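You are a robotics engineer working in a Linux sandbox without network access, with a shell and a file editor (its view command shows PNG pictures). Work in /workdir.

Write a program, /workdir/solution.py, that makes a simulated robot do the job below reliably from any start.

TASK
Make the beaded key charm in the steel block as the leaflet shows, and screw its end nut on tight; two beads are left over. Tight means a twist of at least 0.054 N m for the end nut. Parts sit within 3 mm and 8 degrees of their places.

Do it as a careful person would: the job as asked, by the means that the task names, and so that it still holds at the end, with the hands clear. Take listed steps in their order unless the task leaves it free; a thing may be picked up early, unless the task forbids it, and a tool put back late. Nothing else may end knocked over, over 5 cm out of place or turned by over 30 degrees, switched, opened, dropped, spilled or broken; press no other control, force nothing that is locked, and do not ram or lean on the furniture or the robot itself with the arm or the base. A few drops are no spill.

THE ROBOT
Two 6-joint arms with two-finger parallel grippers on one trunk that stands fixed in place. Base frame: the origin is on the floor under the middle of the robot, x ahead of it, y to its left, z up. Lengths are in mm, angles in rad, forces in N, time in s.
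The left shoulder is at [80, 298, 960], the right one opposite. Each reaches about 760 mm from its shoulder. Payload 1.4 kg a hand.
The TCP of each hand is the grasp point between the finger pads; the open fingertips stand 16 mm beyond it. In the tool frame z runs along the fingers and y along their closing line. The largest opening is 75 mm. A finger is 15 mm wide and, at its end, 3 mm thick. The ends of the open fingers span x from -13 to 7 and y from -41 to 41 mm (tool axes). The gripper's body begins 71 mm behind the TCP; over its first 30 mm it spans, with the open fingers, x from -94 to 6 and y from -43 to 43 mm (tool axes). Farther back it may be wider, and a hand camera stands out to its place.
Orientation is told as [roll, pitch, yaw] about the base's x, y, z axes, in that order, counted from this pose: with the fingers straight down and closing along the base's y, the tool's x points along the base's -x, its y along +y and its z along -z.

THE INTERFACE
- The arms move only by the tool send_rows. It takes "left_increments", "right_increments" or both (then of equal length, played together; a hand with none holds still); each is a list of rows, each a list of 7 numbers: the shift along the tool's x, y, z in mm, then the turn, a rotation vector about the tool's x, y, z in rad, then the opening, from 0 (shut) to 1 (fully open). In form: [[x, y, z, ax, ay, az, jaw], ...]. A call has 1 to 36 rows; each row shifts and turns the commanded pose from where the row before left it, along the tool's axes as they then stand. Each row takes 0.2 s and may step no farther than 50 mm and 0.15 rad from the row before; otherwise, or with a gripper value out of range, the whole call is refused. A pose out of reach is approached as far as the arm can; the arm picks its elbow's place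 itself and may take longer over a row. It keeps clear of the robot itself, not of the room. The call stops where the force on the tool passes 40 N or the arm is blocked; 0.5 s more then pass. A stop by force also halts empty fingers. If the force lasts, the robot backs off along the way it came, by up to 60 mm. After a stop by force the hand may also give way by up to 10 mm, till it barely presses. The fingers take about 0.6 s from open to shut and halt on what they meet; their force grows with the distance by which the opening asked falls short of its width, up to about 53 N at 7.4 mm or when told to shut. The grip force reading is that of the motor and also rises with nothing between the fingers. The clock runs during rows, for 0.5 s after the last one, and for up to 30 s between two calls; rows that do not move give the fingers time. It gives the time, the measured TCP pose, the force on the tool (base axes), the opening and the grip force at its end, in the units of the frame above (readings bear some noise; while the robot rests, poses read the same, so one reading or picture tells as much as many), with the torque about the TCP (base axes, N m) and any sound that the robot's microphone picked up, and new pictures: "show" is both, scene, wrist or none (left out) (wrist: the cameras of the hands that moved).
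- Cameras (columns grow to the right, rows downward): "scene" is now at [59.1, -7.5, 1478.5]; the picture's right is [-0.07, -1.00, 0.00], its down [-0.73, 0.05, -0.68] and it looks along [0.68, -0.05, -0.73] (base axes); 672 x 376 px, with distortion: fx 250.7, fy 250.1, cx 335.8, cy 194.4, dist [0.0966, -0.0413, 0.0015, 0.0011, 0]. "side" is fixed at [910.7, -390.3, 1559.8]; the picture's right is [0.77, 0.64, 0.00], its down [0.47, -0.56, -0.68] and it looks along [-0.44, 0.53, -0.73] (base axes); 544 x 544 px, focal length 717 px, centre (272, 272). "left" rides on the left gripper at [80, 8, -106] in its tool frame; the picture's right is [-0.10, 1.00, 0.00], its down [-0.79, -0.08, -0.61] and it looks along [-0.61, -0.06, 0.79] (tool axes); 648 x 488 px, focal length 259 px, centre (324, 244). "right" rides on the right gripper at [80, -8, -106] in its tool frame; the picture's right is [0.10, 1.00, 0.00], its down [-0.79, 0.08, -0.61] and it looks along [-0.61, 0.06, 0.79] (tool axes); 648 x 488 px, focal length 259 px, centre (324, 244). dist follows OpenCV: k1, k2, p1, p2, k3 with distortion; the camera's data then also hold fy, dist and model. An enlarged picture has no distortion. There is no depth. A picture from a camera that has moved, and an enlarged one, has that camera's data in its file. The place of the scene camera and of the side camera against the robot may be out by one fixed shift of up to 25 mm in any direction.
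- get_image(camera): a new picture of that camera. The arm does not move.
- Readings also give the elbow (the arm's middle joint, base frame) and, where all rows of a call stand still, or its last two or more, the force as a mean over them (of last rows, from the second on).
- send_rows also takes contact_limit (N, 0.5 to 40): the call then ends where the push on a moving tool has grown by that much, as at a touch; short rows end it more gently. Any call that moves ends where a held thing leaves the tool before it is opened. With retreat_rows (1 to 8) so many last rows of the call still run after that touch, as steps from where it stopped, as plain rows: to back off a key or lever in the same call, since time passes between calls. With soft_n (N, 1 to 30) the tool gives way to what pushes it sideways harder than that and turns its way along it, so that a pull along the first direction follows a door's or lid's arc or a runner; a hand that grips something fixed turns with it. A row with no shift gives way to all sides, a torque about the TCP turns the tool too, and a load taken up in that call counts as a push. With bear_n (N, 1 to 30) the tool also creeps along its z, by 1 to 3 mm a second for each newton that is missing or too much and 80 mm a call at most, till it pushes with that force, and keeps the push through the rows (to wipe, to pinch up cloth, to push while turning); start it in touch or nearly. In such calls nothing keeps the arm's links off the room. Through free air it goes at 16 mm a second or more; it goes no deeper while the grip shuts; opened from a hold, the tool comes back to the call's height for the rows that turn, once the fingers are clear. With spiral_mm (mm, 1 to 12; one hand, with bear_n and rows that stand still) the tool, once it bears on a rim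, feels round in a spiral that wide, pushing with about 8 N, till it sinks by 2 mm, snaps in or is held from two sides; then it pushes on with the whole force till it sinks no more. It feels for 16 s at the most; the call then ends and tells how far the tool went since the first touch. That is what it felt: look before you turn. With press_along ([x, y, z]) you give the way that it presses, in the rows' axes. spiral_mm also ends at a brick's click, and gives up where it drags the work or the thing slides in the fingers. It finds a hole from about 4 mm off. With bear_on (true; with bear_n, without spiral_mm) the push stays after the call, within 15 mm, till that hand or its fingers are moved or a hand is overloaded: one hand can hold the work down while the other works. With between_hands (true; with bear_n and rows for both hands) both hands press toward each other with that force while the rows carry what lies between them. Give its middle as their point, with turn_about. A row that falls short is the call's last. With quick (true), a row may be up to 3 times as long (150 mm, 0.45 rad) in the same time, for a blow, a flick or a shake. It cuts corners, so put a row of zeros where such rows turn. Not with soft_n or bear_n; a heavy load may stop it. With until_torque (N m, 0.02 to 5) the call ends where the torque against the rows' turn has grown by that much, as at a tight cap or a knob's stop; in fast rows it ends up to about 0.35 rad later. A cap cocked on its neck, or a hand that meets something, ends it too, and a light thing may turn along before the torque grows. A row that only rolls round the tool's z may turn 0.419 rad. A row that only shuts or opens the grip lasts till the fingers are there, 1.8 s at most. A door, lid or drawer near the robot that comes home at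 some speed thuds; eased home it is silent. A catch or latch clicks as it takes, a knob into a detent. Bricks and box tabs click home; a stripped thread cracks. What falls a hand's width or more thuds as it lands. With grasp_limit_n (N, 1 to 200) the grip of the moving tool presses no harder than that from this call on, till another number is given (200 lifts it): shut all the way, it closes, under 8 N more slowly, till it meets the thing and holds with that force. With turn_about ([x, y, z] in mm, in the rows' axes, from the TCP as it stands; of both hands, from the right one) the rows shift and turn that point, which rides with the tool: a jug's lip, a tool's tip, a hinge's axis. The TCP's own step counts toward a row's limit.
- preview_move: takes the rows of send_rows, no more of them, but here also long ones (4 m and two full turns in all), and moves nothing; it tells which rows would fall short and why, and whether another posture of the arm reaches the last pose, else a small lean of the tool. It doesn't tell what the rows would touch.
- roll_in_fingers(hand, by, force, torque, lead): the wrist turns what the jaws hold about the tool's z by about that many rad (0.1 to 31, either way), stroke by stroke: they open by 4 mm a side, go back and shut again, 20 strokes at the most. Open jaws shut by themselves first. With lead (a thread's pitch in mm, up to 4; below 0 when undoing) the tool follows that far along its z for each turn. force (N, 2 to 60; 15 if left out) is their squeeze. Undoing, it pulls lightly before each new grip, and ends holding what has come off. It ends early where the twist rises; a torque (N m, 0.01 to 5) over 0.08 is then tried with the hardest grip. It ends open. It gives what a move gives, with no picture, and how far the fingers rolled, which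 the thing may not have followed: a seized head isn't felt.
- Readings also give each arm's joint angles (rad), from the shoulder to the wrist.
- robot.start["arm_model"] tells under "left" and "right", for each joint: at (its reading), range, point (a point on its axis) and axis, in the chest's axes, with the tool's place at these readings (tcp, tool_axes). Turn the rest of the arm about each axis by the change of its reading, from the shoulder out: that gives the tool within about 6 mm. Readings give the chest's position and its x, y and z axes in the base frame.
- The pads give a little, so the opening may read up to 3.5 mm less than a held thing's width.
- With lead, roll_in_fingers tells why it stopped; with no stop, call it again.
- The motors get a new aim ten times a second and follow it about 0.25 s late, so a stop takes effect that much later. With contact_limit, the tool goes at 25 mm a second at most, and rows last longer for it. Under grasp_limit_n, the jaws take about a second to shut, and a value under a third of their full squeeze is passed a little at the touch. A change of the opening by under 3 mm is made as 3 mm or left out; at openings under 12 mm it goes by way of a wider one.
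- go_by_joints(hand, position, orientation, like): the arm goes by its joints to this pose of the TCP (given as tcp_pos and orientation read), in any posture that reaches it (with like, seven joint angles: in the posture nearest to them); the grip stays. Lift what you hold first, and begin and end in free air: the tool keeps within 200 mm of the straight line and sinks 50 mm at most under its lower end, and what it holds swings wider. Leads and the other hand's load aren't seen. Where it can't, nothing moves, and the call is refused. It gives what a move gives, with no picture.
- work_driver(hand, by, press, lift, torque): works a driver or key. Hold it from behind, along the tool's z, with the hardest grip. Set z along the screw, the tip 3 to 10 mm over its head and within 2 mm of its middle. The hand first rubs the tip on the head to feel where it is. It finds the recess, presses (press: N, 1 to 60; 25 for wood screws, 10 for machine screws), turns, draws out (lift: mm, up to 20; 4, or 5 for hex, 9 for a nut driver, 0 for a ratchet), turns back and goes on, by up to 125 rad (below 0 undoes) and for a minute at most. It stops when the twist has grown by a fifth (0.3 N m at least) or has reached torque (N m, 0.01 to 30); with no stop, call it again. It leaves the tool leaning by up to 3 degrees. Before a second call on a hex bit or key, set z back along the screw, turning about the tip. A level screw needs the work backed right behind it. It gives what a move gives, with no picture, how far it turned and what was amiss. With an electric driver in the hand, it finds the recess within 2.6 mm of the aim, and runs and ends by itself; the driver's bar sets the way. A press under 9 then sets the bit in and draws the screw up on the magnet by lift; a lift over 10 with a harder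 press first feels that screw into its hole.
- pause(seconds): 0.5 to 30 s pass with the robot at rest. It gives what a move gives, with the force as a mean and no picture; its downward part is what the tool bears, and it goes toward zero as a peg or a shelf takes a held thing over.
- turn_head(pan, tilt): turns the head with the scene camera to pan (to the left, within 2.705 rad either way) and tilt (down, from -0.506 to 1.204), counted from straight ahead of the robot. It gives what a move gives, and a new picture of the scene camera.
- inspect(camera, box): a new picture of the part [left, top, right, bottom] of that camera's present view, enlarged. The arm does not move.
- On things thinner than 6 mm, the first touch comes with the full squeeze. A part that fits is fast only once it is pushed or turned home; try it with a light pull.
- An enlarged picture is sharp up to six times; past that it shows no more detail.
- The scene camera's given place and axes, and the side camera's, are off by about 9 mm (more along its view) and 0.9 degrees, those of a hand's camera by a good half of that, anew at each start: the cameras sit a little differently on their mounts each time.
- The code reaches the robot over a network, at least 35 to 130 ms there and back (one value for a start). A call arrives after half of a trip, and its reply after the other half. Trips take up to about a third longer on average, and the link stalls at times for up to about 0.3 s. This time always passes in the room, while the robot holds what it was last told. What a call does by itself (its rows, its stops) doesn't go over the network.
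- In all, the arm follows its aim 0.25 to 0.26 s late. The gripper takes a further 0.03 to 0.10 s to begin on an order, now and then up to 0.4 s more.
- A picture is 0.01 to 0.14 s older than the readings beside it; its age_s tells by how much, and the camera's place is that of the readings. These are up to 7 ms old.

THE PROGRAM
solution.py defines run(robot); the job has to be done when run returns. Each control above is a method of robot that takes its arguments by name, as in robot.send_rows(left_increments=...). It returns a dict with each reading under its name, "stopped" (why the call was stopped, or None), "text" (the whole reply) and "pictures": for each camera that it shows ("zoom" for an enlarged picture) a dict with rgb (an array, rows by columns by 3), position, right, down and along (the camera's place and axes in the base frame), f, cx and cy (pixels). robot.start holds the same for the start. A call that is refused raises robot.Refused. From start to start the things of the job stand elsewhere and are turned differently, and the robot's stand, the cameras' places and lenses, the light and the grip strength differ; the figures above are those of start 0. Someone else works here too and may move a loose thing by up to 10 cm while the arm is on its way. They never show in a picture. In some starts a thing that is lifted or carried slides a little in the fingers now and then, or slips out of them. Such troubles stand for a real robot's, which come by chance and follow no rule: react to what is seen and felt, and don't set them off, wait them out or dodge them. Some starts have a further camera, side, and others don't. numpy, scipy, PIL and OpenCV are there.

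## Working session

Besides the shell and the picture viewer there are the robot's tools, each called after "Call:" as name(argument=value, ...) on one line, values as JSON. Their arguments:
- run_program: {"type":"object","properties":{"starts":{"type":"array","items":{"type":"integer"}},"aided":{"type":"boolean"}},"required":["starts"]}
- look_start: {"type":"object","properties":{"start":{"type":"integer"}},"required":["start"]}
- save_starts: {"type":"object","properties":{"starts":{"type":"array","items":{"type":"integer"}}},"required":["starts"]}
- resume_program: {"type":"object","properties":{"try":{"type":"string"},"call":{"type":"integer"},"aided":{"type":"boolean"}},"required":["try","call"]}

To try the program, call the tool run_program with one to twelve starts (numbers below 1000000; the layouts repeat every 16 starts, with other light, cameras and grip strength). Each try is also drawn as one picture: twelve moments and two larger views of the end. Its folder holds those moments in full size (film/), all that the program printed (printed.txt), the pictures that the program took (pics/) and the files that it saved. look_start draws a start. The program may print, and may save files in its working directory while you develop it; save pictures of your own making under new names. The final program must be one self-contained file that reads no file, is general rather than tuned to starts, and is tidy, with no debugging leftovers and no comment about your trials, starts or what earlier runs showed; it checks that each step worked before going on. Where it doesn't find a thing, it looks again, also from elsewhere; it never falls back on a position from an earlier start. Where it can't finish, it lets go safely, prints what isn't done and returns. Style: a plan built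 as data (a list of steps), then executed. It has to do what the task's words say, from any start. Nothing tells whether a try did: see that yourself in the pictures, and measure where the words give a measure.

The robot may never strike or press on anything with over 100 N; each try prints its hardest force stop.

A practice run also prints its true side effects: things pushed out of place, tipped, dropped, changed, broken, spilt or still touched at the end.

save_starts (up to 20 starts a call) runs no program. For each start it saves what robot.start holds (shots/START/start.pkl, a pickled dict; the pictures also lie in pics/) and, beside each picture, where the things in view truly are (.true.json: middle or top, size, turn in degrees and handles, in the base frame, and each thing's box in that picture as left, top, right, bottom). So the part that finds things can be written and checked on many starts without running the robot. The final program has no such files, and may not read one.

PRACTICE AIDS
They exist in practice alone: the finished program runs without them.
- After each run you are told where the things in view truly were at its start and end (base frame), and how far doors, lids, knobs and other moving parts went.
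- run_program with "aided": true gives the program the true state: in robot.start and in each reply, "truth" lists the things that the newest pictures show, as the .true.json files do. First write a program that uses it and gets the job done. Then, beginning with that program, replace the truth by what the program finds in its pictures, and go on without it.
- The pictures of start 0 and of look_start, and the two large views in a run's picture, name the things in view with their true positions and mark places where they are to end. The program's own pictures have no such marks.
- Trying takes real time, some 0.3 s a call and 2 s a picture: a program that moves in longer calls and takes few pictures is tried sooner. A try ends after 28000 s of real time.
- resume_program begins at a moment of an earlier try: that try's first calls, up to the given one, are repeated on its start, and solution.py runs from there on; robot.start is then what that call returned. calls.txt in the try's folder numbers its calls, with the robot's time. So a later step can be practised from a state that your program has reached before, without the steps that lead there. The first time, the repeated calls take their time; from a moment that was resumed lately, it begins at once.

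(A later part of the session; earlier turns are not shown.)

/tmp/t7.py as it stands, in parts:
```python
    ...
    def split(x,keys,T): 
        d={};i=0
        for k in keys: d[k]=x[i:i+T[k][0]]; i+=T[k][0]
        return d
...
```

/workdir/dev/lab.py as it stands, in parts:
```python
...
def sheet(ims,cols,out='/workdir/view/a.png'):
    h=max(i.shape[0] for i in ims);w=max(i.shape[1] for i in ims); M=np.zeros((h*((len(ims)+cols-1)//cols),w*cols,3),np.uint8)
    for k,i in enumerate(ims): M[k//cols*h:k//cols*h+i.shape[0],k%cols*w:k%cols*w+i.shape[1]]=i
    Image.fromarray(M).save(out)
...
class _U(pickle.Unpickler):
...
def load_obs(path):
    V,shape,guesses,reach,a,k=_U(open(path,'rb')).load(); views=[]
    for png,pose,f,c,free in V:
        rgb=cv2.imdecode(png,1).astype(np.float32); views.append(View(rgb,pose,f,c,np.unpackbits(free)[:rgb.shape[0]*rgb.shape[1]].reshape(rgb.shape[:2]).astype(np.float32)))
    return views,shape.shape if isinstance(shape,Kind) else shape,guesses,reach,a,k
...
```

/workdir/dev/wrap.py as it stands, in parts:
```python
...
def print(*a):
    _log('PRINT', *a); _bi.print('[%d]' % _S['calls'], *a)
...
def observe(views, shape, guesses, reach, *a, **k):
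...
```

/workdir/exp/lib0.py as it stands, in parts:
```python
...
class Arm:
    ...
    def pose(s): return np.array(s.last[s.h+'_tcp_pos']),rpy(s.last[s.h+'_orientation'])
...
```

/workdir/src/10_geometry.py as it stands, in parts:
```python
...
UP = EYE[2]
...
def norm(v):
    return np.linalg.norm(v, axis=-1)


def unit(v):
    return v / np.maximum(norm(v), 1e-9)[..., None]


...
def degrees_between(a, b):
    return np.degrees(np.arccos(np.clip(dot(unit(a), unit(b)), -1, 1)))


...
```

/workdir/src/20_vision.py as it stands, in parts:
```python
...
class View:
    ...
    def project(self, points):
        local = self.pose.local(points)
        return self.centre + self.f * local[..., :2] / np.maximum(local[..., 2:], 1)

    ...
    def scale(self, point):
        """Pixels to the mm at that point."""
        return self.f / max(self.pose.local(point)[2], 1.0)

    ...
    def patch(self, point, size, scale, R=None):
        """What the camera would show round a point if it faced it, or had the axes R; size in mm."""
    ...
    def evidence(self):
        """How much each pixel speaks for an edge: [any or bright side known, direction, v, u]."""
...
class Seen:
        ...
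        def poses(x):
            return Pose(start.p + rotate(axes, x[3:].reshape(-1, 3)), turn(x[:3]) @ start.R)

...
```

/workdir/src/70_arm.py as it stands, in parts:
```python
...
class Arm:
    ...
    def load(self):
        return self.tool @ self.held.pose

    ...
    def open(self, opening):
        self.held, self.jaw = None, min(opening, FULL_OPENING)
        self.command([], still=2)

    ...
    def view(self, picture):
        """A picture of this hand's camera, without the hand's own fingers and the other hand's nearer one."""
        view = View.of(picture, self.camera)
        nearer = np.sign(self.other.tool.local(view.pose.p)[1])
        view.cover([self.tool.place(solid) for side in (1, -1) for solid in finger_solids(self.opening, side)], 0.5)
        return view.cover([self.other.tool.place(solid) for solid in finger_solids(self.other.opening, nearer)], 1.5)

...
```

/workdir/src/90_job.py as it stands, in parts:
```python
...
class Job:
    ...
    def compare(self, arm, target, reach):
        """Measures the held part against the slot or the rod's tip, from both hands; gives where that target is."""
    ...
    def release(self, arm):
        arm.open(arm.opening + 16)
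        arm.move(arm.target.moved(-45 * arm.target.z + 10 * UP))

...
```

```bash
cd /workdir; cat dev/wrap.py tools/mk.sh tools/lg.sh tools/ob.py dev/lab.py dev/plan_test.py
```

```text
# ================================================================ development wrapper (never part of the final file)
import pickle as _pk, time as _tm, sys as _sys, traceback as _tb, os as _os, builtins as _bi
from PIL import Image as _Im
np.set_printoptions(precision=1, suppress=True, linewidth=200)
_S = dict(calls=0, t=0.0, n=0, truth={}, job=None, cpu=_tm.process_time())
_KINDS = {k.name: k for k in CHARM + LEFT_OVER}
_SHAPES = {n: v for n, v in list(globals().items()) if isinstance(v, Shape)}
def _log(*a):
    _bi.print('%4d %5.0f' % (_S['calls'], _S['t']), *a, file=open('log.txt', 'a'))
def print(*a):
    _log('PRINT', *a); _bi.print('[%d]' % _S['calls'], *a)
class _Robot:
    def __init__(s, r): s.r, s.start, s.Refused = r, r.start, r.Refused
    def __getattr__(s, name):
        def call(**kw):
            out = getattr(s.r, name)(**kw); _S['calls'] += 1; _S['t'] = out.get('time_s', _S['t'])
            if out.get('truth'): _S['truth'] = out['truth']
            for line in out.get('text', '').split('\n'):
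                if 'sound' in line.lower() or 'heard' in line.lower(): _log('SOUND', line[:200])
            if out.get('stopped'): _log('STOPPED', out['stopped'])
            return out
        return call
class _P(_pk.Pickler):
    def persistent_id(s, o):
        if isinstance(o, _Robot): return ('robot', 0)
        if isinstance(o, Kind): return ('kind', o.name)
        if isinstance(o, Shape):
            for n, v in _SHAPES.items():
                if v is o: return ('shape', n)
        if isinstance(o, type) and o.__name__ in globals() and globals()[o.__name__] is o: return ('class', o.__name__)
class _U(_pk.Unpickler):
    def persistent_load(s, i):
        return _S['robot'] if i[0] == 'robot' else _KINDS[i[1]] if i[0] == 'kind' else globals()[i[1]]
def _checkpoint(job, what):
    k = next(i for i, st in enumerate(PLAN) if st is _S['step'])
    _P(open('cp_%d.pkl' % _S['calls'], 'wb')).dump((k, _S['calls'], job)); _log('CHECKPOINT', what)
def _draw(view, shape, pose, size, label):
    z = size / max(view.free.shape)
    im = cv2.resize(np.clip(view.rgb * (0.6 + 0.4 * view.free[..., None]), 0, 255).astype(np.uint8), None, fx=z, fy=z, interpolation=cv2.INTER_AREA)
    e, uv, n = shape.edges(view, pose)
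    for p, s in zip((uv + .5) * z - .5, e.sided): cv2.circle(im, tuple(np.round(p * 16).astype(int).tolist()), 6, (255, 0, 255) if s else (0, 255, 0), -1, cv2.LINE_AA, 4)
    cv2.putText(im, label, (2, 11), 0, .4, (255, 255, 0), 1, cv2.LINE_AA); return im
_observe = observe
def observe(views, shape, guesses, reach, *a, **k):
    seen = _observe(views, shape, guesses, reach, *a, **k); who = _sys._getframe(1).f_code.co_name
    if who not in ('identify', '<listcomp>', 'find_standing_bar'):
        _S['n'] += 1; _os.makedirs('obs', exist_ok=True); name = 'obs/%03d_%d_%s' % (_S['calls'], _S['n'], who)
        for i, v in enumerate(seen.views):
            _Im.fromarray(_draw(v, shape, seen.poses[i], 260, '%d %s q%.2f' % (_S['calls'], who, seen.quality[i]))).save(name + '_%d.jpg' % i, quality=90)
        _P(open(name + '.pkl', 'wb')).dump(([(cv2.imencode('.png', v.rgb.astype(np.uint8))[1], v.pose, v.f, v.centre, np.packbits(v.free > .5)) for v in views], shape if any(shape is v for v in _SHAPES.values()) else next((k for k in _KINDS.values() if k.shape is shape), shape), guesses, reach, a, k))
        _log('  obs', who, 'q', np.round(seen.quality * 100), 'shift', *(seen.poses.p - guesses.p[len(guesses) // 2]), 'z', seen.poses.z[0] * 100)
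    return seen
_colour = Arm.sees_colour
def _sees(arm, kind, seen):
    c = colour_at(seen.views[-1], seen.poses.p[-1], arm.grey); _log('  colour', kind.name, c * 100, 'misfit %.1f' % colour_misfit(kind, c)); return _colour(arm, kind, seen)
Arm.sees_colour = _sees
_command = Arm.command
def _cmd(arm, path, *a, **k):
    f = _sys._getframe(1); names = []
    while f and len(names) < 3: names.append(f.f_code.co_name); f = f.f_back
    r = None; q0 = arm.q
    try:
        r = _command(arm, path, *a, **k); return r
    finally:
        _pk.dump((arm.side, names, q0, np.array(path), joints_for(arm.side, arm.sent), arm.q, bool(r and not r['stopped']), bool(arm.held), r and r[arm.side + '_joint angles']), open('moves.pkl', 'ab'))
        _log('   ', arm.side[0], '<'.join(n for n in names if n != 'move'), len(path), 'at', arm.tool.p, 'yl %.0f %.0f' % (np.degrees(heading(arm.tool.z - arm.tool.R[:, 0])), lean_of(arm.tool)), 'lag', arm.target.p - arm.tool.p, np.degrees(turn_of(arm.target.R @ arm.tool.R.T)),
             'o %.1f %.0f' % (arm.opening, arm.squeeze), *(['F', np.array(r[arm.side + '_force']), 'Mz %.2f' % arm.moment[2]] if r else []))
Arm.command = _cmd
def _truth(name, near):
    T = [t for t in _S['truth'] if t['name'] == name]
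    if T:
        t = min(T, key=lambda t: norm(np.array(t['centre']) - near)); return 'TRUE %s tilt %s yaw %s' % (np.array(t['centre']) - near, t['tilt'], t['yaw'])
    return ''
def _after(cls, name, fn):
    old = getattr(cls, name)
    def new(*a, **k):
        out = old(*a, **k); fn(out, *a, **k); return out
    setattr(cls, name, new)
_after(Job, 'examine', lambda out, job, arm, part, views: _log('  part', part.kind.name, part.pose.p, 'tilt %.0f' % degrees_between(part.pose.z, UP), _truth(part.kind.name, part.pose.at(48.5 * UP * (part.kind is BAR)))))
_after(Job, 'compare', lambda out, job, arm, target, reach: _log('  hold', arm.held.pose.p, arm.held.pose.z * 100, 'target', out - job.room.seat.p, 'load', arm.load.p - out, 'yaw %.1f' % np.degrees(heading(job.room.seat.R.T @ arm.load.R[:, 0])), 'apart %.0f' % degrees_between(out - arm.camera.p, out - arm.other.camera.p)))
_after(Job, 'survey', lambda out, job: _log('  survey', [(p.kind.name.replace('round ', '')[:5], *np.round(p.pose.p).astype(int).tolist(), int(degrees_between(p.pose.z, UP))) for p in job.room.parts], 'strays', np.array(job.room.strays)))
_after(Job, 'calibrate', lambda out, job: _log('  block', job.room.block.p, 'leaflet', job.room.leaflet and job.room.leaflet.p, *[np.degrees(a.calibration.offsets) for a in job.arms]))
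_after(Job, 'take', lambda out, job, kind: _checkpoint(job, 'holding'))
_best = best_grip
def best_grip(*a):
    t = _tm.process_time(); g = _best(*a); h = g.tool.inverse() @ g.part.pose
    _log('  grip', g.arm.side, g.part.kind.name, 'cost %.1f' % g.cost, 'yl %.0f %.0f' % (np.degrees(heading(g.tool.z - g.tool.R[:, 0])), lean_of(g.tool)), 'hold', h.p, h.z * 100, 'open %.0f' % g.opening, 'cpu %.1f' % (_tm.process_time() - t)); return g
_carry, _run = carry_out, run
def carry_out(job, step):
    _S['step'] = step; _log('STEP', step.name, 'cpu %.0f' % (_tm.process_time() - _S['cpu'])); _checkpoint(job, step.name)
    if _STOP is not None and step is PLAN[_STOP]: raise SystemExit
    return _carry(job, step)
def run(robot):
    _S['robot'] = robot = _Robot(robot)
    try:
        if _RESUME is None: return _run(robot)
        k, _S['calls'], job = _U(open(_RESUME, 'rb')).load()
        if _SCRIPT: return globals()[_SCRIPT](job)
        for step in PLAN[k:]:
            if not carry_out(job, step): return print('Not done', step.name)
    except SystemExit: pass
    except Exception:
        _log(_tb.format_exc()); _bi.print('CRASH', _tb.format_exc()[-600:])
    finally: _log('END cpu %.0f' % (_tm.process_time() - _S['cpu']))
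#!/bin/bash
# mk.sh [stop step index|None] [checkpoint path] [script file defining script(job)]
cd /workdir; { cat src/*.py dev/wrap.py; echo "_STOP=${1:-None}"; if [ -n "$2" ]; then echo "_RESUME='/workdir/$2'"; else echo "_RESUME=None"; fi; if [ -n "$3" ]; then cat $3; echo "_SCRIPT='script'"; else echo "_SCRIPT=None"; fi; } > solution.py; python -c "exec(open('/workdir/solution.py').read())"
#!/bin/bash
# lg.sh dir from to [width]
awk -v a=$2 -v b=$3 '$1>=a && $1<=b' /workdir/runs/$1/log.txt | tr -s ' ' | sed 's/\[ /[/g; s/ \]/]/g; s/\. / /g; s/\.\]/]/g; s/<carry_out//; s/ F \[.*Mz/ Mz/' | cut -c1-${4:-150}
# ob.py dir from to [cols] : sheet of observation drawings
import sys,glob,os,numpy as np
from PIL import Image
d,a,b=sys.argv[1],int(sys.argv[2]),int(sys.argv[3]); cols=int(sys.argv[4]) if len(sys.argv)>4 else 5; key=sys.argv[5] if len(sys.argv)>5 else ''
F=sorted([f for f in glob.glob('/workdir/runs/%s/obs/*%s*.jpg'%(d,key)) if a<=int(os.path.basename(f).split('_')[0])<=b],key=lambda f:[int(x) for x in os.path.basename(f)[:-4].split('_') if x.isdigit()])
M=Image.new('RGB',(260*cols,260*((len(F)+cols-1)//cols)))
for k,f in enumerate(F): M.paste(Image.open(f),(k%cols*260,k//cols*260))
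M.save('/workdir/view/a.png')
# offline workbench: loads all src parts
import glob,pickle,json,sys,time,os
for _f in sorted(glob.glob('/workdir/src/*.py')): exec(compile(open(_f).read(),_f,'exec'),globals())
np.set_printoptions(precision=2,suppress=True,linewidth=170)
from PIL import Image
def loadpic(path):
    d=json.load(open(path.replace('.png','.json'))); d['rgb']=np.array(Image.open(path).convert('RGB')); return d
def draw(view,items,zoom=1,label=''):
    im=cv2.resize(np.clip(view.rgb*(0.6+0.4*view.free[...,None]),0,255).astype(np.uint8),None,fx=zoom,fy=zoom,interpolation=cv2.INTER_CUBIC)
    for it in items:
        shape,pose=it[:2]; col=it[2] if len(it)>2 else (0,255,0)
        e,uv,n=shape.edges(view,pose)
        for p,s in zip((uv+.5)*zoom-.5,e.sided): cv2.circle(im,tuple(np.round(p*16).astype(int).tolist()),8,(255,0,255) if s else col,-1,cv2.LINE_AA,4)
    for k,l in enumerate(label.split('\n')): cv2.putText(im,l,(2,11+12*k),0,.38,(255,255,0),1,cv2.LINE_AA)
    return im
def sheet(ims,cols,out='/workdir/view/a.png'):
    h=max(i.shape[0] for i in ims);w=max(i.shape[1] for i in ims); M=np.zeros((h*((len(ims)+cols-1)//cols),w*cols,3),np.uint8)
    for k,i in enumerate(ims): M[k//cols*h:k//cols*h+i.shape[0],k%cols*w:k%cols*w+i.shape[1]]=i
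    Image.fromarray(M).save(out)
def pose_of(r,h):
    o=r[h+'_orientation']; return Pose(r[h+'_tcp_pos'],about(2,o[2])@about(1,o[1])@about(0,o[0])@DOWNWARD)
def hand_view(p,cal,q):
    v=View.of(p,cal.camera(q)); v.free[205:,120:550]=0; return v
def calibrate(D,verbose=False):
    t0=time.time(); hp=D['head']; given=camera_pose(hp[0]); v=View.of(hp[0],given)
    L=find_landmarks(v,np.array([500,20,740.])); S=[Sighting(None,None,given,[l[2] for l in L])]
    lm,head,_,_=adjust(S,[l[:2] for l in L],{})
    for p in hp[1:]: S.append(Sighting(None,None,given,fit_landmarks(View.of(p,given.nudged(head)),lm,(5,3,2))[0]))
    lm,head,_,_=adjust(S,lm,{}); arms={}
    if verbose: print('head only',lm[0][1].p,head[:3],np.degrees(head[3:]))
    for h in SIDES:
        R=[(r,p) for hh,r,p in D['cal'] if hh==h]; arms[h]=Calibration(h,find_eye([p for r,p in R],pose_of(R[0][0],h).inverse()@camera_pose(R[0][1])))
    Q=[(h,joints_for(h,pose_of(r,h)),p) for h,r,p in D['cal']]
    R=[register(hand_view(p,arms[h],q),lm) for h,q,p in Q]
    lm,head,arms,g=adjust(S+[Sighting(h,q,None,m[0]) for (h,q,p),m in zip(Q,R)],lm,arms)
    if verbose: print(' reg',np.array([m[1].sum()/80 for m in R]),'\n ba ',g[len(S):],'%.1f'%(time.time()-t0))
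    R=[fit_landmarks(hand_view(p,arms[h],q),lm,(4,2.5,1.5)) for h,q,p in Q]
    SS=S+[Sighting(h,q,None,m[0]) for (h,q,p),m in zip(Q,R)]
    lm,head,arms,g=adjust(SS,lm,arms)
    if verbose: print(' ba2',g[len(S):],g[:len(S)],'%.1f'%(time.time()-t0))
    return lm,head,arms,SS
def head_sets():
    """(start, pictures, truth) of every head survey on disk"""
    T0=pickle.load(open('/workdir/dev/truth.pkl','rb')); out=[]
    for f in sorted(glob.glob('/workdir/runs/02[01]_*/data.pkl')):
        D=pickle.load(open(f,'rb')); k=int(f.split('start')[1].split('/')[0]); out.append((k,D['head'],list({(t['name'],tuple(t['centre'])):t for t in D['truth']+T0[k%16]}.values())))
    for f in sorted(glob.glob('/workdir/runs/007_*/log.pkl')):
        k=int(f.split('start')[1].split('/')[0]); L=pickle.load(open(f,'rb'))
        out.append((k,[p for e in L for n,p in e.get('pics',[]) if n=='zoom' and p['rgb'].shape[1]==672],T0[k]))
    return out
_KINDS={k.name:k for k in CHARM+LEFT_OVER}
class _U(pickle.Unpickler):
    def persistent_load(s,i): return None if i[0]=='robot' else _KINDS[i[1]] if i[0]=='kind' else globals()[i[1]]
def load_obs(path):
    V,shape,guesses,reach,a,k=_U(open(path,'rb')).load(); views=[]
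    for png,pose,f,c,free in V:
        rgb=cv2.imdecode(png,1).astype(np.float32); views.append(View(rgb,pose,f,c,np.unpackbits(free)[:rgb.shape[0]*rgb.shape[1]].reshape(rgb.shape[:2]).astype(np.float32)))
    return views,shape.shape if isinstance(shape,Kind) else shape,guesses,reach,a,k
def obs_files(run,call=None,key=''):
    return sorted(glob.glob('/workdir/runs/%s/obs/%s*%s.pkl'%(run,'%03d_'%call if call is not None else '',key)),key=lambda f:int(os.path.basename(f).split('_')[1]))
def load_job(path): return _U(open(path,'rb')).load()[2]
exec(open('/workdir/dev/lab.py').read())
class Fake: start=pickle.load(open('/workdir/shots/0/start.pkl','rb'))
T=pickle.load(open('/workdir/dev/truth.pkl','rb')); K={k.name:k for k in CHARM+LEFT_OVER}
def mk(k):
    job=Job(Fake); room=job.room; t={x['name']:x for x in T[k]}
    room.landmarks=[(s,on_table(*t[n]['centre'][:2],rad(t[n]['yaw']))) for s,n in ((BLOCK,'slotted steel block'),(BOARD,'bar board'),(BOARD,'bead board'))]
    room.leaflet=Pose(room.block.p+[150,0,0])
    for arm,off in zip(job.arms,([-1.1,-.4,-.1,4.6,2.9,-4.3],[-.4,.2,0,3.6,.2,1.2])):
        arm.calibration=Calibration(arm.side,arm.calibration.eye,np.r_[rad(off),14,0,-3,np.zeros(8)]); arm.q=arm.calibration.joints(arm.parking)
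    for x in T[k]:
        if x['name'] in K:
            kind=K[x['name']]; R=about(2,rad(x['yaw']))@about(1,rad(x['tilt'])); p=np.array(x['centre'],float)
            if kind is BAR: p[2]=762; room.stand=p
            room.parts.append(Part(kind,Pose(p,R)))
    return job
if __name__=='__main__':
  for k in map(int,sys.argv[1:]):
    try: job=mk(k)
    except KeyError as e: print(k,'incomplete',e); continue
    out=[]
    for kind in CHARM:
        parts=[p for p in job.room.parts if p.kind is kind]; t0=time.time()
        if not parts: continue
        try:
            g=best_grip(job.arms,parts); h=g.tool.inverse()@g.part.pose; tools,c=deliveries(g.arm,kind,h[None]); d=tools[0,c[0].argmin()]
            out.append('%s/%.0f %s c%.1f l%.0f z%.0f o%.0f >%.0f,%.0f(%.1f) %.1fs'%(kind.name.replace('round ','')[:3],degrees_between(g.part.pose.z,UP),g.arm.side[0],g.cost,lean_of(g.tool),h.p[2],g.opening,np.degrees(heading(d.z-d.R[:,0])),lean_of(d),c.min(),time.time()-t0))
            job.room.parts.remove(g.part)
        except Trouble as e: out.append(str(e))
        job.room.stack.append(kind)
    print(k,' | '.join(out)); print('   stroke',[(np.degrees(a),lean_of(s),np.degrees(heading(s.z))) for s,a in [stroke(arm,job.room.place_of(NUT).p) for arm in job.arms] if s is not None].__repr__().replace('np.float64','')[:200])
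```

```bash
cd /workdir; tools/lg.sh 025_start2 0 60 170 | grep -v "travel<calibrate" | head -50; python tools/ob.py 025_start2 30 45 5
```

```text
 0 0 STEP measure the robot against the block and the boards cpu 0
 0 0 CHECKPOINT measure the robot against the block and the boards
 1 1 r park<park<calibrate 2 at [236.6 -440.2 997] yl -1 -0 lag [-1.6 0.2 3] [1.2 -0.4 0.2] o 75.1 0 Mz -0.03
 2 4 l park<park<calibrate 10 at [235.7 441.4 998.5] yl 0 -0 lag [-0.7 -1.4 1.5] [0 -0.3 -0.1] o 75.1 0 Mz -0.05
 17 33 l park<calibrate 20 at [239.2 442.2 998] yl -0 0 lag [-4.2 -2.2 2] [0 0.3 0.2] o 75.1 0 Mz -0.03
 24 57 r park<calibrate 19 at [237.2 -438.3 1007.5] yl 0 1 lag [-2.2 -1.7 -7.5] [0.3 0.6 -0.5] o 75.1 0 Mz 0.01
 24 57 STEP stand the bar in the block cpu 7
 24 57 CHECKPOINT stand the bar in the block
 31 57 survey [('charm', 583, -123, 762, 6), ('brass', 496, -241, 748, 50), ('birch', 473, 222, 755, 0), ('teal ', 467, -134, 751, 47), ('white', 513, 171, 751, 0), ('red
 31 57 grip right charm bar cost 2.2 yl 54 35 hold [29.2 -0 47.1] [-60.9 0 -79.3] open 17 cpu 0.0
 32 72 r travel<pick_up<take 15 at [546.3 -133.5 907.3] yl 20 22 lag [0.8 -0.5 0.9] [0.3 -0.2 -0.5] o 17.1 0 Mz 0.07
 33 72 obs examine q [14] shift [-5.7 4.1 -5.1] z [10.4 -3.3 99.4]
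 33 72 PRINT stand the bar in the block: the charm bar is not where it was seen
 34 76 r park<park<survey 15 at [237.4 -437.8 1008.4] yl -0 0 lag [-2.4 -2.2 -8.4] [0.3 0.4 0.1] o 17.1 0 Mz -0.02
 41 76 survey [('charm', 583, -123, 762, 6), ('brass', 569, 202, 751, 0), ('birch', 473, 222, 755, 0), ('teal ', 467, -134, 751, 48), ('white', 513, 171, 752, 0), ('red b
 41 76 grip right charm bar cost 2.2 yl 54 35 hold [29.2 -0 47.1] [-60.9 0 -79.3] open 17 cpu 0.0
 42 87 r travel<pick_up<take 15 at [546.7 -134.8 910.2] yl 20 23 lag [0.5 0.8 -2] [0.1 0.2 -0.1] o 17.1 0 Mz 0.02
 43 87 obs examine q [13] shift [-4.4 2.9 -4.2] z [10.9 -3.6 99.3]
 43 87 PRINT stand the bar in the block: the charm bar is not where it was seen
 44 91 r park<park<survey 15 at [237.2 -437.2 1006.8] yl -0 1 lag [-2.2 -2.8 -6.8] [0.4 0.5 -0.2] o 17.1 0 Mz -0.01
 51 91 survey [('charm', 583, -123, 762, 6), ('brass', 569, 202, 751, 0), ('birch', 473, 222, 755, 0), ('teal ', 467, -134, 751, 48), ('white', 513, 171, 752, 0), ('red b
 51 91 grip right charm bar cost 2.2 yl 54 35 hold [29.2 -0 47.1] [-60.9 0 -79.3] open 17 cpu 0.0
 52 102 r travel<pick_up<take 15 at [546.1 -136.9 909.8] yl 20 22 lag [1 2.9 -1.6] [0.2 -0.1 -0.2] o 17.1 0 Mz 0.02
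 53 102 obs examine q [15] shift [-5.6 2.8 -4.5] z [11.8 -3.1 99.3]
 53 102 PRINT stand the bar in the block: the charm bar is not where it was seen
 54 106 r park<park<survey 15 at [234.8 -438.3 1006] yl -1 1 lag [0.2 -1.7 -6] [0.4 0.7 0.2] o 17.1 0 Mz -0.05
```

View /workdir/view/a.png

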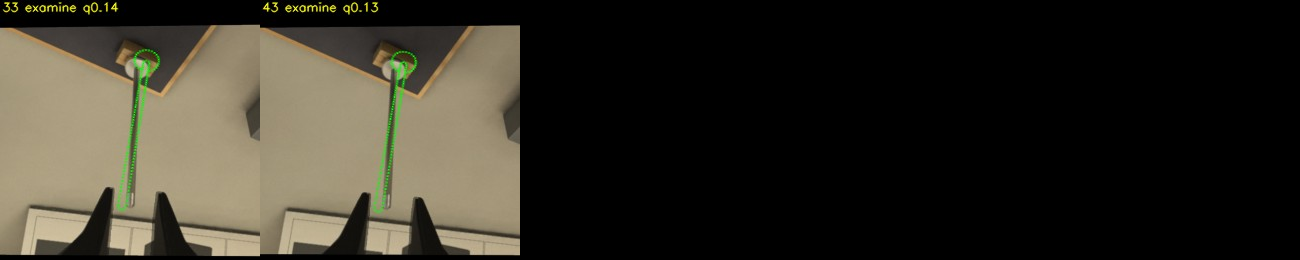

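```bash
cd /workdir; tools/lg.sh 025_start3 29 34 200; tools/lg.sh 025_start12 125 172 190; python tools/ob.py 025_start12 130 172 6
```

```text
 30 53 survey [('charm', 490, -170, 762, 8), ('brass', 388, -256, 751, 0), ('birch', 371, 176, 749, 0), ('teal ', 371, -177, 748, 0), ('white', 410, 69, 749, 23), ('red b', 539, 239, 748, 0), ('walnu'
 30 53 grip right charm bar cost 2.2 yl 82 48 hold [33.9 -0 42.9] [-70.7 0 -70.7] open 17 cpu 0.1
 31 66 r travel<pick_up<take 12 at [462.6 -208.4 913.7] yl 60 22 lag [3.3 0.9 1.6] [0.3 -0.4 0.4] o 17.1 0 Mz -0.02
 32 66 obs examine q [9] shift [-4.1 11.7 8.3] z [13.8 -6.9 98.8]
 32 66 PRINT stand the bar in the block: the charm bar is not where it was seen
 33 69 r park<park<survey 11 at [239.9 -440 1003.7] yl 0 0 lag [-4.9 -0 -3.7] [-0.1 0.1 -0.2] o 17.1 0 Mz 0.01
 125 164 l creep<thread 1 at [510.5 82.1 844.9] yl -68 31 lag [-1.1 -2.1 1.2] [0.1 0.3 0] o 19.8 10 Mz 0.01
 126 165 l creep<thread 1 at [509.7 82.4 829.1] yl -68 31 lag [-0.4 -2.6 2] [0 0.2 0.1] o 19.8 10 Mz 0.00
 127 166 l creep<thread 1 at [511 82.4 823.9] yl -68 31 lag [-1.7 -2.8 0.7] [0.1 0.4 0.1] o 19.8 10 Mz 0.08
 128 167 l creep<thread 1 at [510.6 82.7 821.9] yl -68 31 lag [-1.4 -3.1 1.4] [0 0.3 0] o 19.8 10 Mz 0.04
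 129 168 l open<release<thread 0 at [510.6 82.1 821.9] yl -68 31 lag [-1.3 -2.4 1.4] [0.1 0.4 0.1] o 35.7 0 Mz 0.06
 130 169 l release<thread 1 at [502.4 101.6 864.5] yl -68 31 lag [-1.4 -0.4 7.3] [0 0.3 -0.1] o 35.7 0 Mz 0.02
 131 169 obs in_place q [58] shift [-0.2 2.6 2.1] z [-0.1 1.2 100]
 131 169 colour round birch bead [17.6 -28.8 -53.3] misfit 1.2
 131 169 STEP thread the teal faceted bead cpu 17
 131 169 CHECKPOINT thread the teal faceted bead
 131 169 grip right teal faceted bead cost 4.2 yl 7 -8 hold [0 0 9] [-99.1 0 -13.1] open 36 cpu 0.0
 132 174 r travel<pick_up<take 19 at [384.4 -73.9 825.4] yl -20 22 lag [-0.8 0.8 4] [-0.1 -0.3 -0.3] o 36.5 0 Mz 0.05
 133 174 obs examine q [64] shift [-2.3 2.1 2] z [99.3 12.2 -0.1]
 133 174 colour teal faceted bead [-84.2 4.6 -84.8] misfit 0.9
 133 174 part teal faceted bead [407.6 -89.9 750.3] tilt 90 TRUE [1.4 -6.1 -0.3] tilt 90 yaw -84.0
 133 174 grip right teal faceted bead cost 4.2 yl 7 -8 hold [0 0 9] [-99.1 0 -13.1] open 36 cpu 0.0
 134 176 r travel<pick_up<take 7 at [408.9 -88.2 825.3] yl 7 -7 lag [-0.1 -1.5 -1.1] [0.2 0.6 -0.1] o 36.5 0 Mz -0.02
 135 176 obs examine q [63 60] shift [-1.7 0.6 1.8] [-2.1 -1.4 2.8] z [99.3 12 -0.5]
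 135 176 colour teal faceted bead [-86.5 5.4 -90.6] misfit 1.1
 135 176 part teal faceted bead [406.3 -91.1 750.5] tilt 90 TRUE [2.7 -4.9 -0.5] tilt 90 yaw -84.0
 135 176 grip right teal faceted bead cost 4.2 yl 7 -8 hold [0 -0 9] [-99.1 0 -13.1] open 36 cpu 0.0
 136 178 r travel<pick_up<take 2 at [408.3 -91.4 779.9] yl 7 -8 lag [-0.9 0.4 -2.5] [0.3 0.1 -0.2] o 36.5 0 Mz -0.03
 137 179 r creep<pick_up 1 at [408.8 -91.9 773.7] yl 7 -8 lag [-1.3 0.9 -2.3] [-0.1 -0 0.1] o 36.5 0 Mz -0.01
 138 180 r creep<pick_up 1 at [406.8 -91.8 767] yl 7 -8 lag [0.7 0.8 -1.6] [-0 -0.3 0.1] o 36.5 0 Mz 0.04
 139 180 r creep<pick_up 1 at [408.7 -90.2 761.2] yl 7 -7 lag [-1.2 -0.8 -1.8] [-0.2 0.5 -0.2] o 36.5 0 Mz -0.03
 140 181 r creep<pick_up 1 at [408.4 -91 761.1] yl 7 -7 lag [-0.9 0.1 -3.5] [-0.3 0.4 -0] o 36.5 0 Mz 0.03
 141 182 r creep<pick_up 1 at [408 -89.6 761.1] yl 8 -7 lag [-0.5 -1.3 -5.2] [-0.4 0.4 -0.2] o 36.5 0 Mz 0.12
 142 183 r creep<pick_up 1 at [408 -89.8 761.1] yl 7 -8 lag [-0.5 -1.2 -6.9] [-0.3 0.2 -0] o 36.5 0 Mz -0.04
 143 184 r creep<pick_up 1 at [408.2 -90.4 761] yl 7 -8 lag [-0.7 -0.6 -8.5] [-0.2 0.3 0.1] o 36.5 0 Mz 0.07
 144 186 r close<pick_up<take 0 at [408.3 -91.5 760.9] yl 7 -8 lag [-0.8 0.6 -8.4] [-0.1 0.2 0.1] o 22.4 9 Mz -0.01
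 145 187 r pick_up<take 2 at [405.4 -93.4 798.8] yl 6 -8 lag [2.1 2.5 5.6] [0.5 -0.7 0.1] o 22.4 9 Mz -0.01
 145 187 CHECKPOINT holding
 146 191 l park<travel<line_up 16 at [238.2 438.4 1003.5] yl -1 0 lag [-3.2 1.6 -3.5] [0.3 0.3 0.8] o 35.7 0 Mz 0.00
 147 196 r travel<line_up<thread 20 at [505.3 65.3 907.2] yl 59 82 lag [-0.3 0.6 1.2] [0.1 -0.7 0.7] o 19.4 13 Mz -0.03
 148 199 l travel<line_up<thread 14 at [477.7 126.6 935.1] yl -60 53 lag [-2.4 0.2 0.3] [0.2 0.3 -0.5] o 35.7 0 Mz 0.04
 150 199 obs compare q [54 75] shift [-1.1 -1.6 -1.5] [-1.2 3 -0.7] z [-0.1 -2.4 100]
 150 199 obs compare q [66 31] shift [-6.9 -4.1 8.3] [0.2 -2.1 -0.2] z [0.1 0.8 100]
 150 199 hold [1.1 0.3 10.7] [-98.8 0.1 -15.6] target [-3.5 3.3 115] load [3.7 -3.7 21.7] yaw 0.9 apart 129
 151 200 r line_up<thread 1 at [501.1 69.4 899.4] yl 62 80 lag [0.1 0.2 1.9] [0.1 -0.3 -0.2] o 19.4 13 Mz -0.01
 153 200 obs compare q [56 59] shift [-0.9 -2 -0.9] [-0.6 2.7 0] z [-2.2 3.1 99.9]
 153 200 obs compare q [41 34] shift [-5.2 -4.8 4.3] [0.6 0 -2] z [0.1 0.9 100]
 153 200 hold [0.9 0.3 10.9] [-98.8 -0.1 -15.5] target [-5.2 6.2 113.1] load [1.2 -2.5 15.6] yaw 1.0 apart 129
 154 201 r line_up<thread 1 at [498 73.7 897] yl 63 80 lag [1 -0.9 2.4] [-0.2 -0.4 0] o 19.4 13 Mz 0.06
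 155 202 r settle<line_up 1 at [498.4 72.9 897] yl 62 80 lag [0.6 -0.1 2.4] [-0.2 -0.4 0] o 19.4 12 Mz 0.03
 157 202 obs compare q [56 62] shift [-0.9 -2.1 -0.9] [-1.1 3.1 0.1] z [-3.9 5.3 99.8]
 157 202 obs compare q [44 41] shift [-5.2 -6.8 4] [0.6 0.4 -2.7] z [0.5 -0.1 100]
 157 202 hold [0.9 0.3 10.9] [-98.8 0.1 -15.4] target [-6.4 8.5 113] load [-0.2 -1.3 13.1] yaw 0.9 apart 129
 158 203 r creep<thread 1 at [497.4 75.5 893.8] yl 64 79 lag [0.6 -0.4 1.8] [0.4 -0 0] o 19.4 12 Mz 0.00
 159 204 r creep<thread 1 at [498.2 74 890.5] yl 63 79 lag [-0 0.9 1.7] [0.5 -0.1 0.2] o 19.4 12 Mz -0.09
 160 205 r creep<thread 1 at [497.7 75.4 887.9] yl 64 79 lag [0.6 -0.8 0.7] [0.4 0 0.1] o 19.4 12 Mz -0.01
 161 206 r creep<thread 1 at [499 75.4 886.9] yl 64 79 lag [-0.5 -1 -1.8] [0.2 0.4 0.1] o 19.4 12 Mz -0.03
 162 206 r creep<thread 1 at [500.2 76.4 886.7] yl 64 80 lag [-1.5 -2.3 -5] [-0.2 1 0.2] o 19.4 13 Mz -0.02
 163 207 r creep<thread 1 at [500.8 76.9 886.7] yl 64 80 lag [-1.9 -3 -8.5] [-0.5 1.4 0.2] o 19.4 12 Mz -0.02
 164 208 r creep<thread 1 at [502.1 77.1 886.2] yl 64 81 lag [-2.9 -3.5 -11.5] [-0.7 1.9 0] o 19.4 12 Mz -0.02
 165 209 r creep<thread 1 at [505.9 79.4 885.4] yl 65 83 lag [-6 -6.9 -25.6] [-2 3.8 0] o 19.4 12 Mz -0.05
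 166 210 SOUND heard: thud
 166 210 r open<release<thread 0 at [503.6 78 875.7] yl 65 81 lag [-3.7 -5.6 -15.9] [-1.3 2.6 -0.3] o 35.3 0 Mz 0.00
 167 211 SOUND heard: thud
 167 211 r release<thread 1 at [477.2 35.6 873] yl 63 78 lag [0.1 -1.1 5.4] [0.8 -0.3 0.2] o 35.3 0 Mz -0.01
 168 211 obs in_place q [19] shift [1.2 -1.2 0.2] z [-0.2 0.4 100]
 169 211 obs in_place q [7] shift [-2.6 2.5 -6.3] z [0.1 -0.7 100]
 169 211 PRINT thread the teal faceted bead: the teal faceted bead is not seen in its place
 170 211 obs in_place q [19] shift [1.1 -1.3 0.3] z [-0.2 -0.3 100]
 171 211 obs in_place q [7] shift [-2.4 2.1 -6.2] z [0.1 -0.1 100]
 172 215 l park<park<survey 14 at [236.1 440.6 1004.2] yl -1 0 lag [-1.1 -0.6 -4.2] [0.5 0.1 0.1] o 35.7 0 Mz 0.01
```

View /workdir/view/a.png

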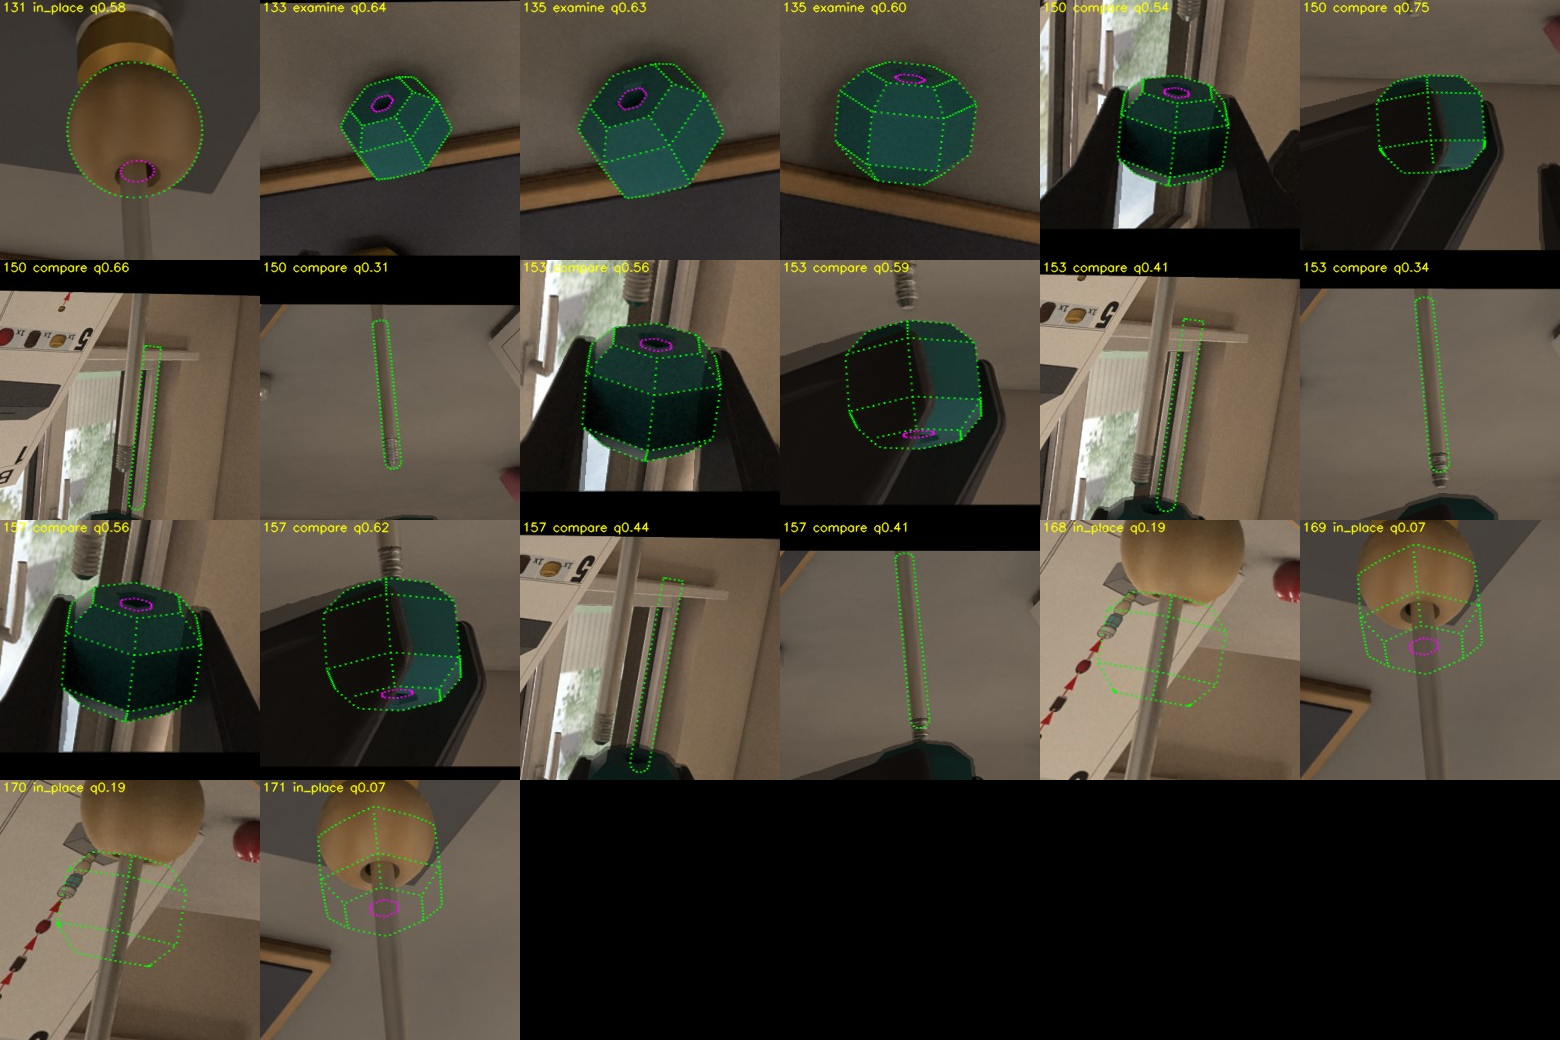

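```bash
cd /workdir
ls runs | tail -12; cat > dev/tips.py <<'E'
exec(open('/workdir/dev/lab.py').read())
def tip_obs():
    out=[]
    for f in sorted(glob.glob('/workdir/runs/02[2-9]*/obs/*compare.pkl')+glob.glob('/workdir/runs/0[3-9]*/obs/*compare.pkl')):
        V,shape,g,reach,a,k=_U(open(f,'rb')).load()
        if isinstance(shape,Shape) and len(g)==1 and shape.solids: out.append(f)
    return out
if __name__=='__main__':
    F=tip_obs(); print(len(F)); ims=[]
    for f in F[::max(len(F)//12,1)][:12]:
        views,shape,g,reach,a,k=load_obs(f); s=observe(views,shape,g,reach,*a,**k)
        for v,p in zip(views,s.poses.p):
            w=v.patch(p-4*UP,(14,26),40); im=cv2.resize(np.clip(w.rgb,0,255).astype(np.uint8),(182,338),interpolation=cv2.INTER_CUBIC)
            cv2.putText(im,'%.1f %.0f'%(v.scale(p),90-degrees_between(p-v.pose.p,-UP)),(2,11),0,.4,(255,255,0),1); ims.append(im)
    sheet(ims,8)
E
python dev/tips.py
```

```text
019_start7
020_start3
021_start11
021_start12
021_start5
021_start6
022_start0
023_start0
024_start0
025_start12
025_start2
025_start3
37
```

View /workdir/view/a.png

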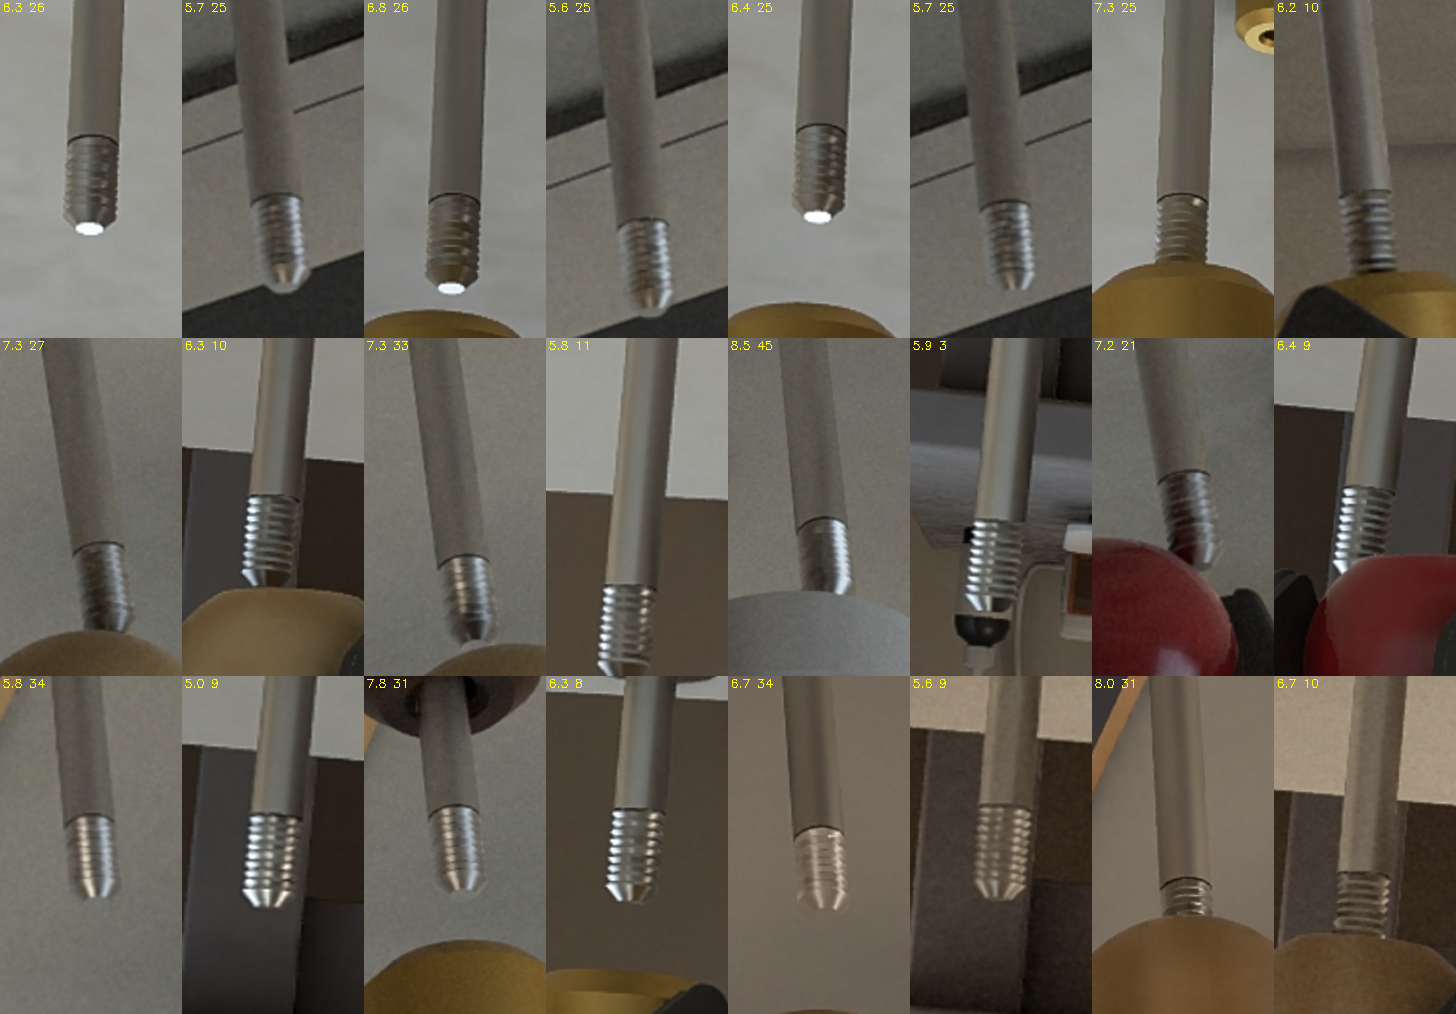

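```bash
cd /workdir; cat > dev/tip2.py <<'E'
exec(open('/workdir/dev/tips.py').read().split("if __name__")[0])
THREAD=7.0
def find_thread(view, tip, reach, dbg=None):
    sight = unit(tip - view.pose.p)
    right = unit(np.cross(sight, UP))
    patch = view.patch(tip - THREAD * UP, (2 * reach + 10, 2 * reach + 44), 8, np.stack([right, np.cross(sight, right), sight], 1))
    across = patch.scale(tip)
    along = across * norm(sight[:2])
    grey = cv2.GaussianBlur(np.log(patch.rgb.mean(-1) + 25), (0, 0), 0.2 * across, sigmaY=0.5)
    ribs = cv2.GaussianBlur(np.abs(grey - cv2.GaussianBlur(grey, (1, 0), 0, sigmaY=0.3 * along)), (1, 0), 0, sigmaY=0.2 * along)
    usable = cv2.erode(patch.free, np.ones((9, 5)))
    ribs = np.log(np.clip(ribs / 0.004, 1, 10)) * usable + 0.8 * (1 - usable)
    sides = patch.evidence[0, 0]
    def mean(image, left, right, top, bottom):
        size = int((right - left) * across) | 1, int((bottom - top) * along) | 1
        shift = np.float32([[1, 0, -(left + right) / 2 * across], [0, 1, -(top + bottom) / 2 * along]])
        return cv2.warpAffine(cv2.blur(image, size), shift, image.shape[::-1])
    t = mean(ribs, -1.8, 1.8, -5.5, 0) + mean(ribs,-1.8,1.8,-1.5,0)*0.5
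    s = mean(ribs, -1.5, 1.5, 0, 8) + mean(ribs,-1.5,1.5,0,1.5)*0.5
    e = mean(sides, -2.3, -1.7, 0, 14) + mean(sides, 1.7, 2.3, 0, 14)
    score = t - s + 1.5 * e
    u, v = np.round(patch.project(tip - THREAD * UP)).astype(int)
    du, dv = int(reach * across), int(reach * along)
    win = score[v - dv:v + dv + 1, u - du:u + du + 1]
    _, best, _, (a, b) = cv2.minMaxLoc(win)
    if dbg is not None:
        w2=win.copy(); w2[max(b-int(4*along),0):b+int(4*along), max(a-int(2*across),0):a+int(2*across)]=-9
        dbg.append((patch,ribs,score,(u-du+a,v-dv+b),best,w2.max()))
    return tip + right * (a - du) / across - UP * (b - dv) / along, best
if __name__=='__main__':
    F=tip_obs(); ims=[]
    for f in F[int(sys.argv[1]):int(sys.argv[2])]:
        views,shape,g,reach,a,k=load_obs(f)
        out=[]
        for v in views:
            d=[]; p,b=find_thread(v,g.p[0],10,d); patch,ribs,score,uv,best,second=d[0]
            im=np.clip(patch.rgb*(.6+.4*patch.free[...,None]),0,255).astype(np.uint8).copy(); cv2.drawMarker(im,tuple(map(int,uv)),(0,255,0),cv2.MARKER_CROSS,12)
            h=im.shape[0]; im=im[int(h*.2):int(h*.8)]
            im=cv2.resize(im,(125,160),interpolation=cv2.INTER_AREA); cv2.putText(im,'%.1f %.1f'%(best,second),(2,11),0,.4,(255,255,0),1); ims.append(im); out.append(p[2]-g.p[0,2])
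        print(f.split('/')[3],f.split('/')[-1][:4],np.array(out),end='; ')
    sheet(ims,12)
E
python dev/tip2.py 0 40
```

```text
023_start0 078_ [-0.96 -1.63]; 023_start0 082_ [-0.43 -1.5 ]; 023_start0 086_ [2.55 1.66]; 023_start0 090_ [ 0.81 -1.8 ]; 023_start0 093_ [3.81 2.88]; 023_start0 097_ [ 0.68 -1.81]; 023_start0 101_ [ 0.68 -1.94]; 023_start0 105_ [ 1.13 -1.8 ]; 023_start0 109_ [2.88 2.89]; 024_start0 075_ [ 0.54 -0.88]; 024_start0 113_ [-1.42 -0.78]; 024_start0 118_ [0.   1.05]; 024_start0 123_ [0.68 1.14]; 024_start0 133_ [-1.27 -0.73]; 024_start0 138_ [0.13 1.55]; 024_start0 141_ [3.76 4.84]; 024_start0 193_ [ 0.   -0.92]; 024_start0 233_ [-1.09 -1.41]; 024_start0 238_ [-1.68  1.17]; 024_start0 242_ [1.5  2.58]; 024_start0 272_ [-0.72 -0.84]; 024_start0 277_ [1.32 3.28]; 024_start0 282_ [-0.13  0.26]; 024_start0 285_ [0.99 1.14]; 024_start0 318_ [-1.76 -0.79]; 024_start0 321_ [-0.57  0.  ]; 024_start0 350_ [-1.14 -0.68]; 024_start0 355_ [-2.28 -0.25]; 024_start0 391_ [-3.08 -0.91]; 024_start0 396_ [-3.55 -5.54]; 025_start12 075_ [0.15 0.  ]; 025_start12 107_ [-0.46 -0.3 ]; 025_start12 112_ [-1.58 -0.25]; 025_start12 117_ [ 0.   -0.76]; 025_start12 150_ [ 0.75 -0.9 ]; 025_start12 153_ [1.46 0.65]; 025_start12 157_ [2.13 1.81]; 
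```

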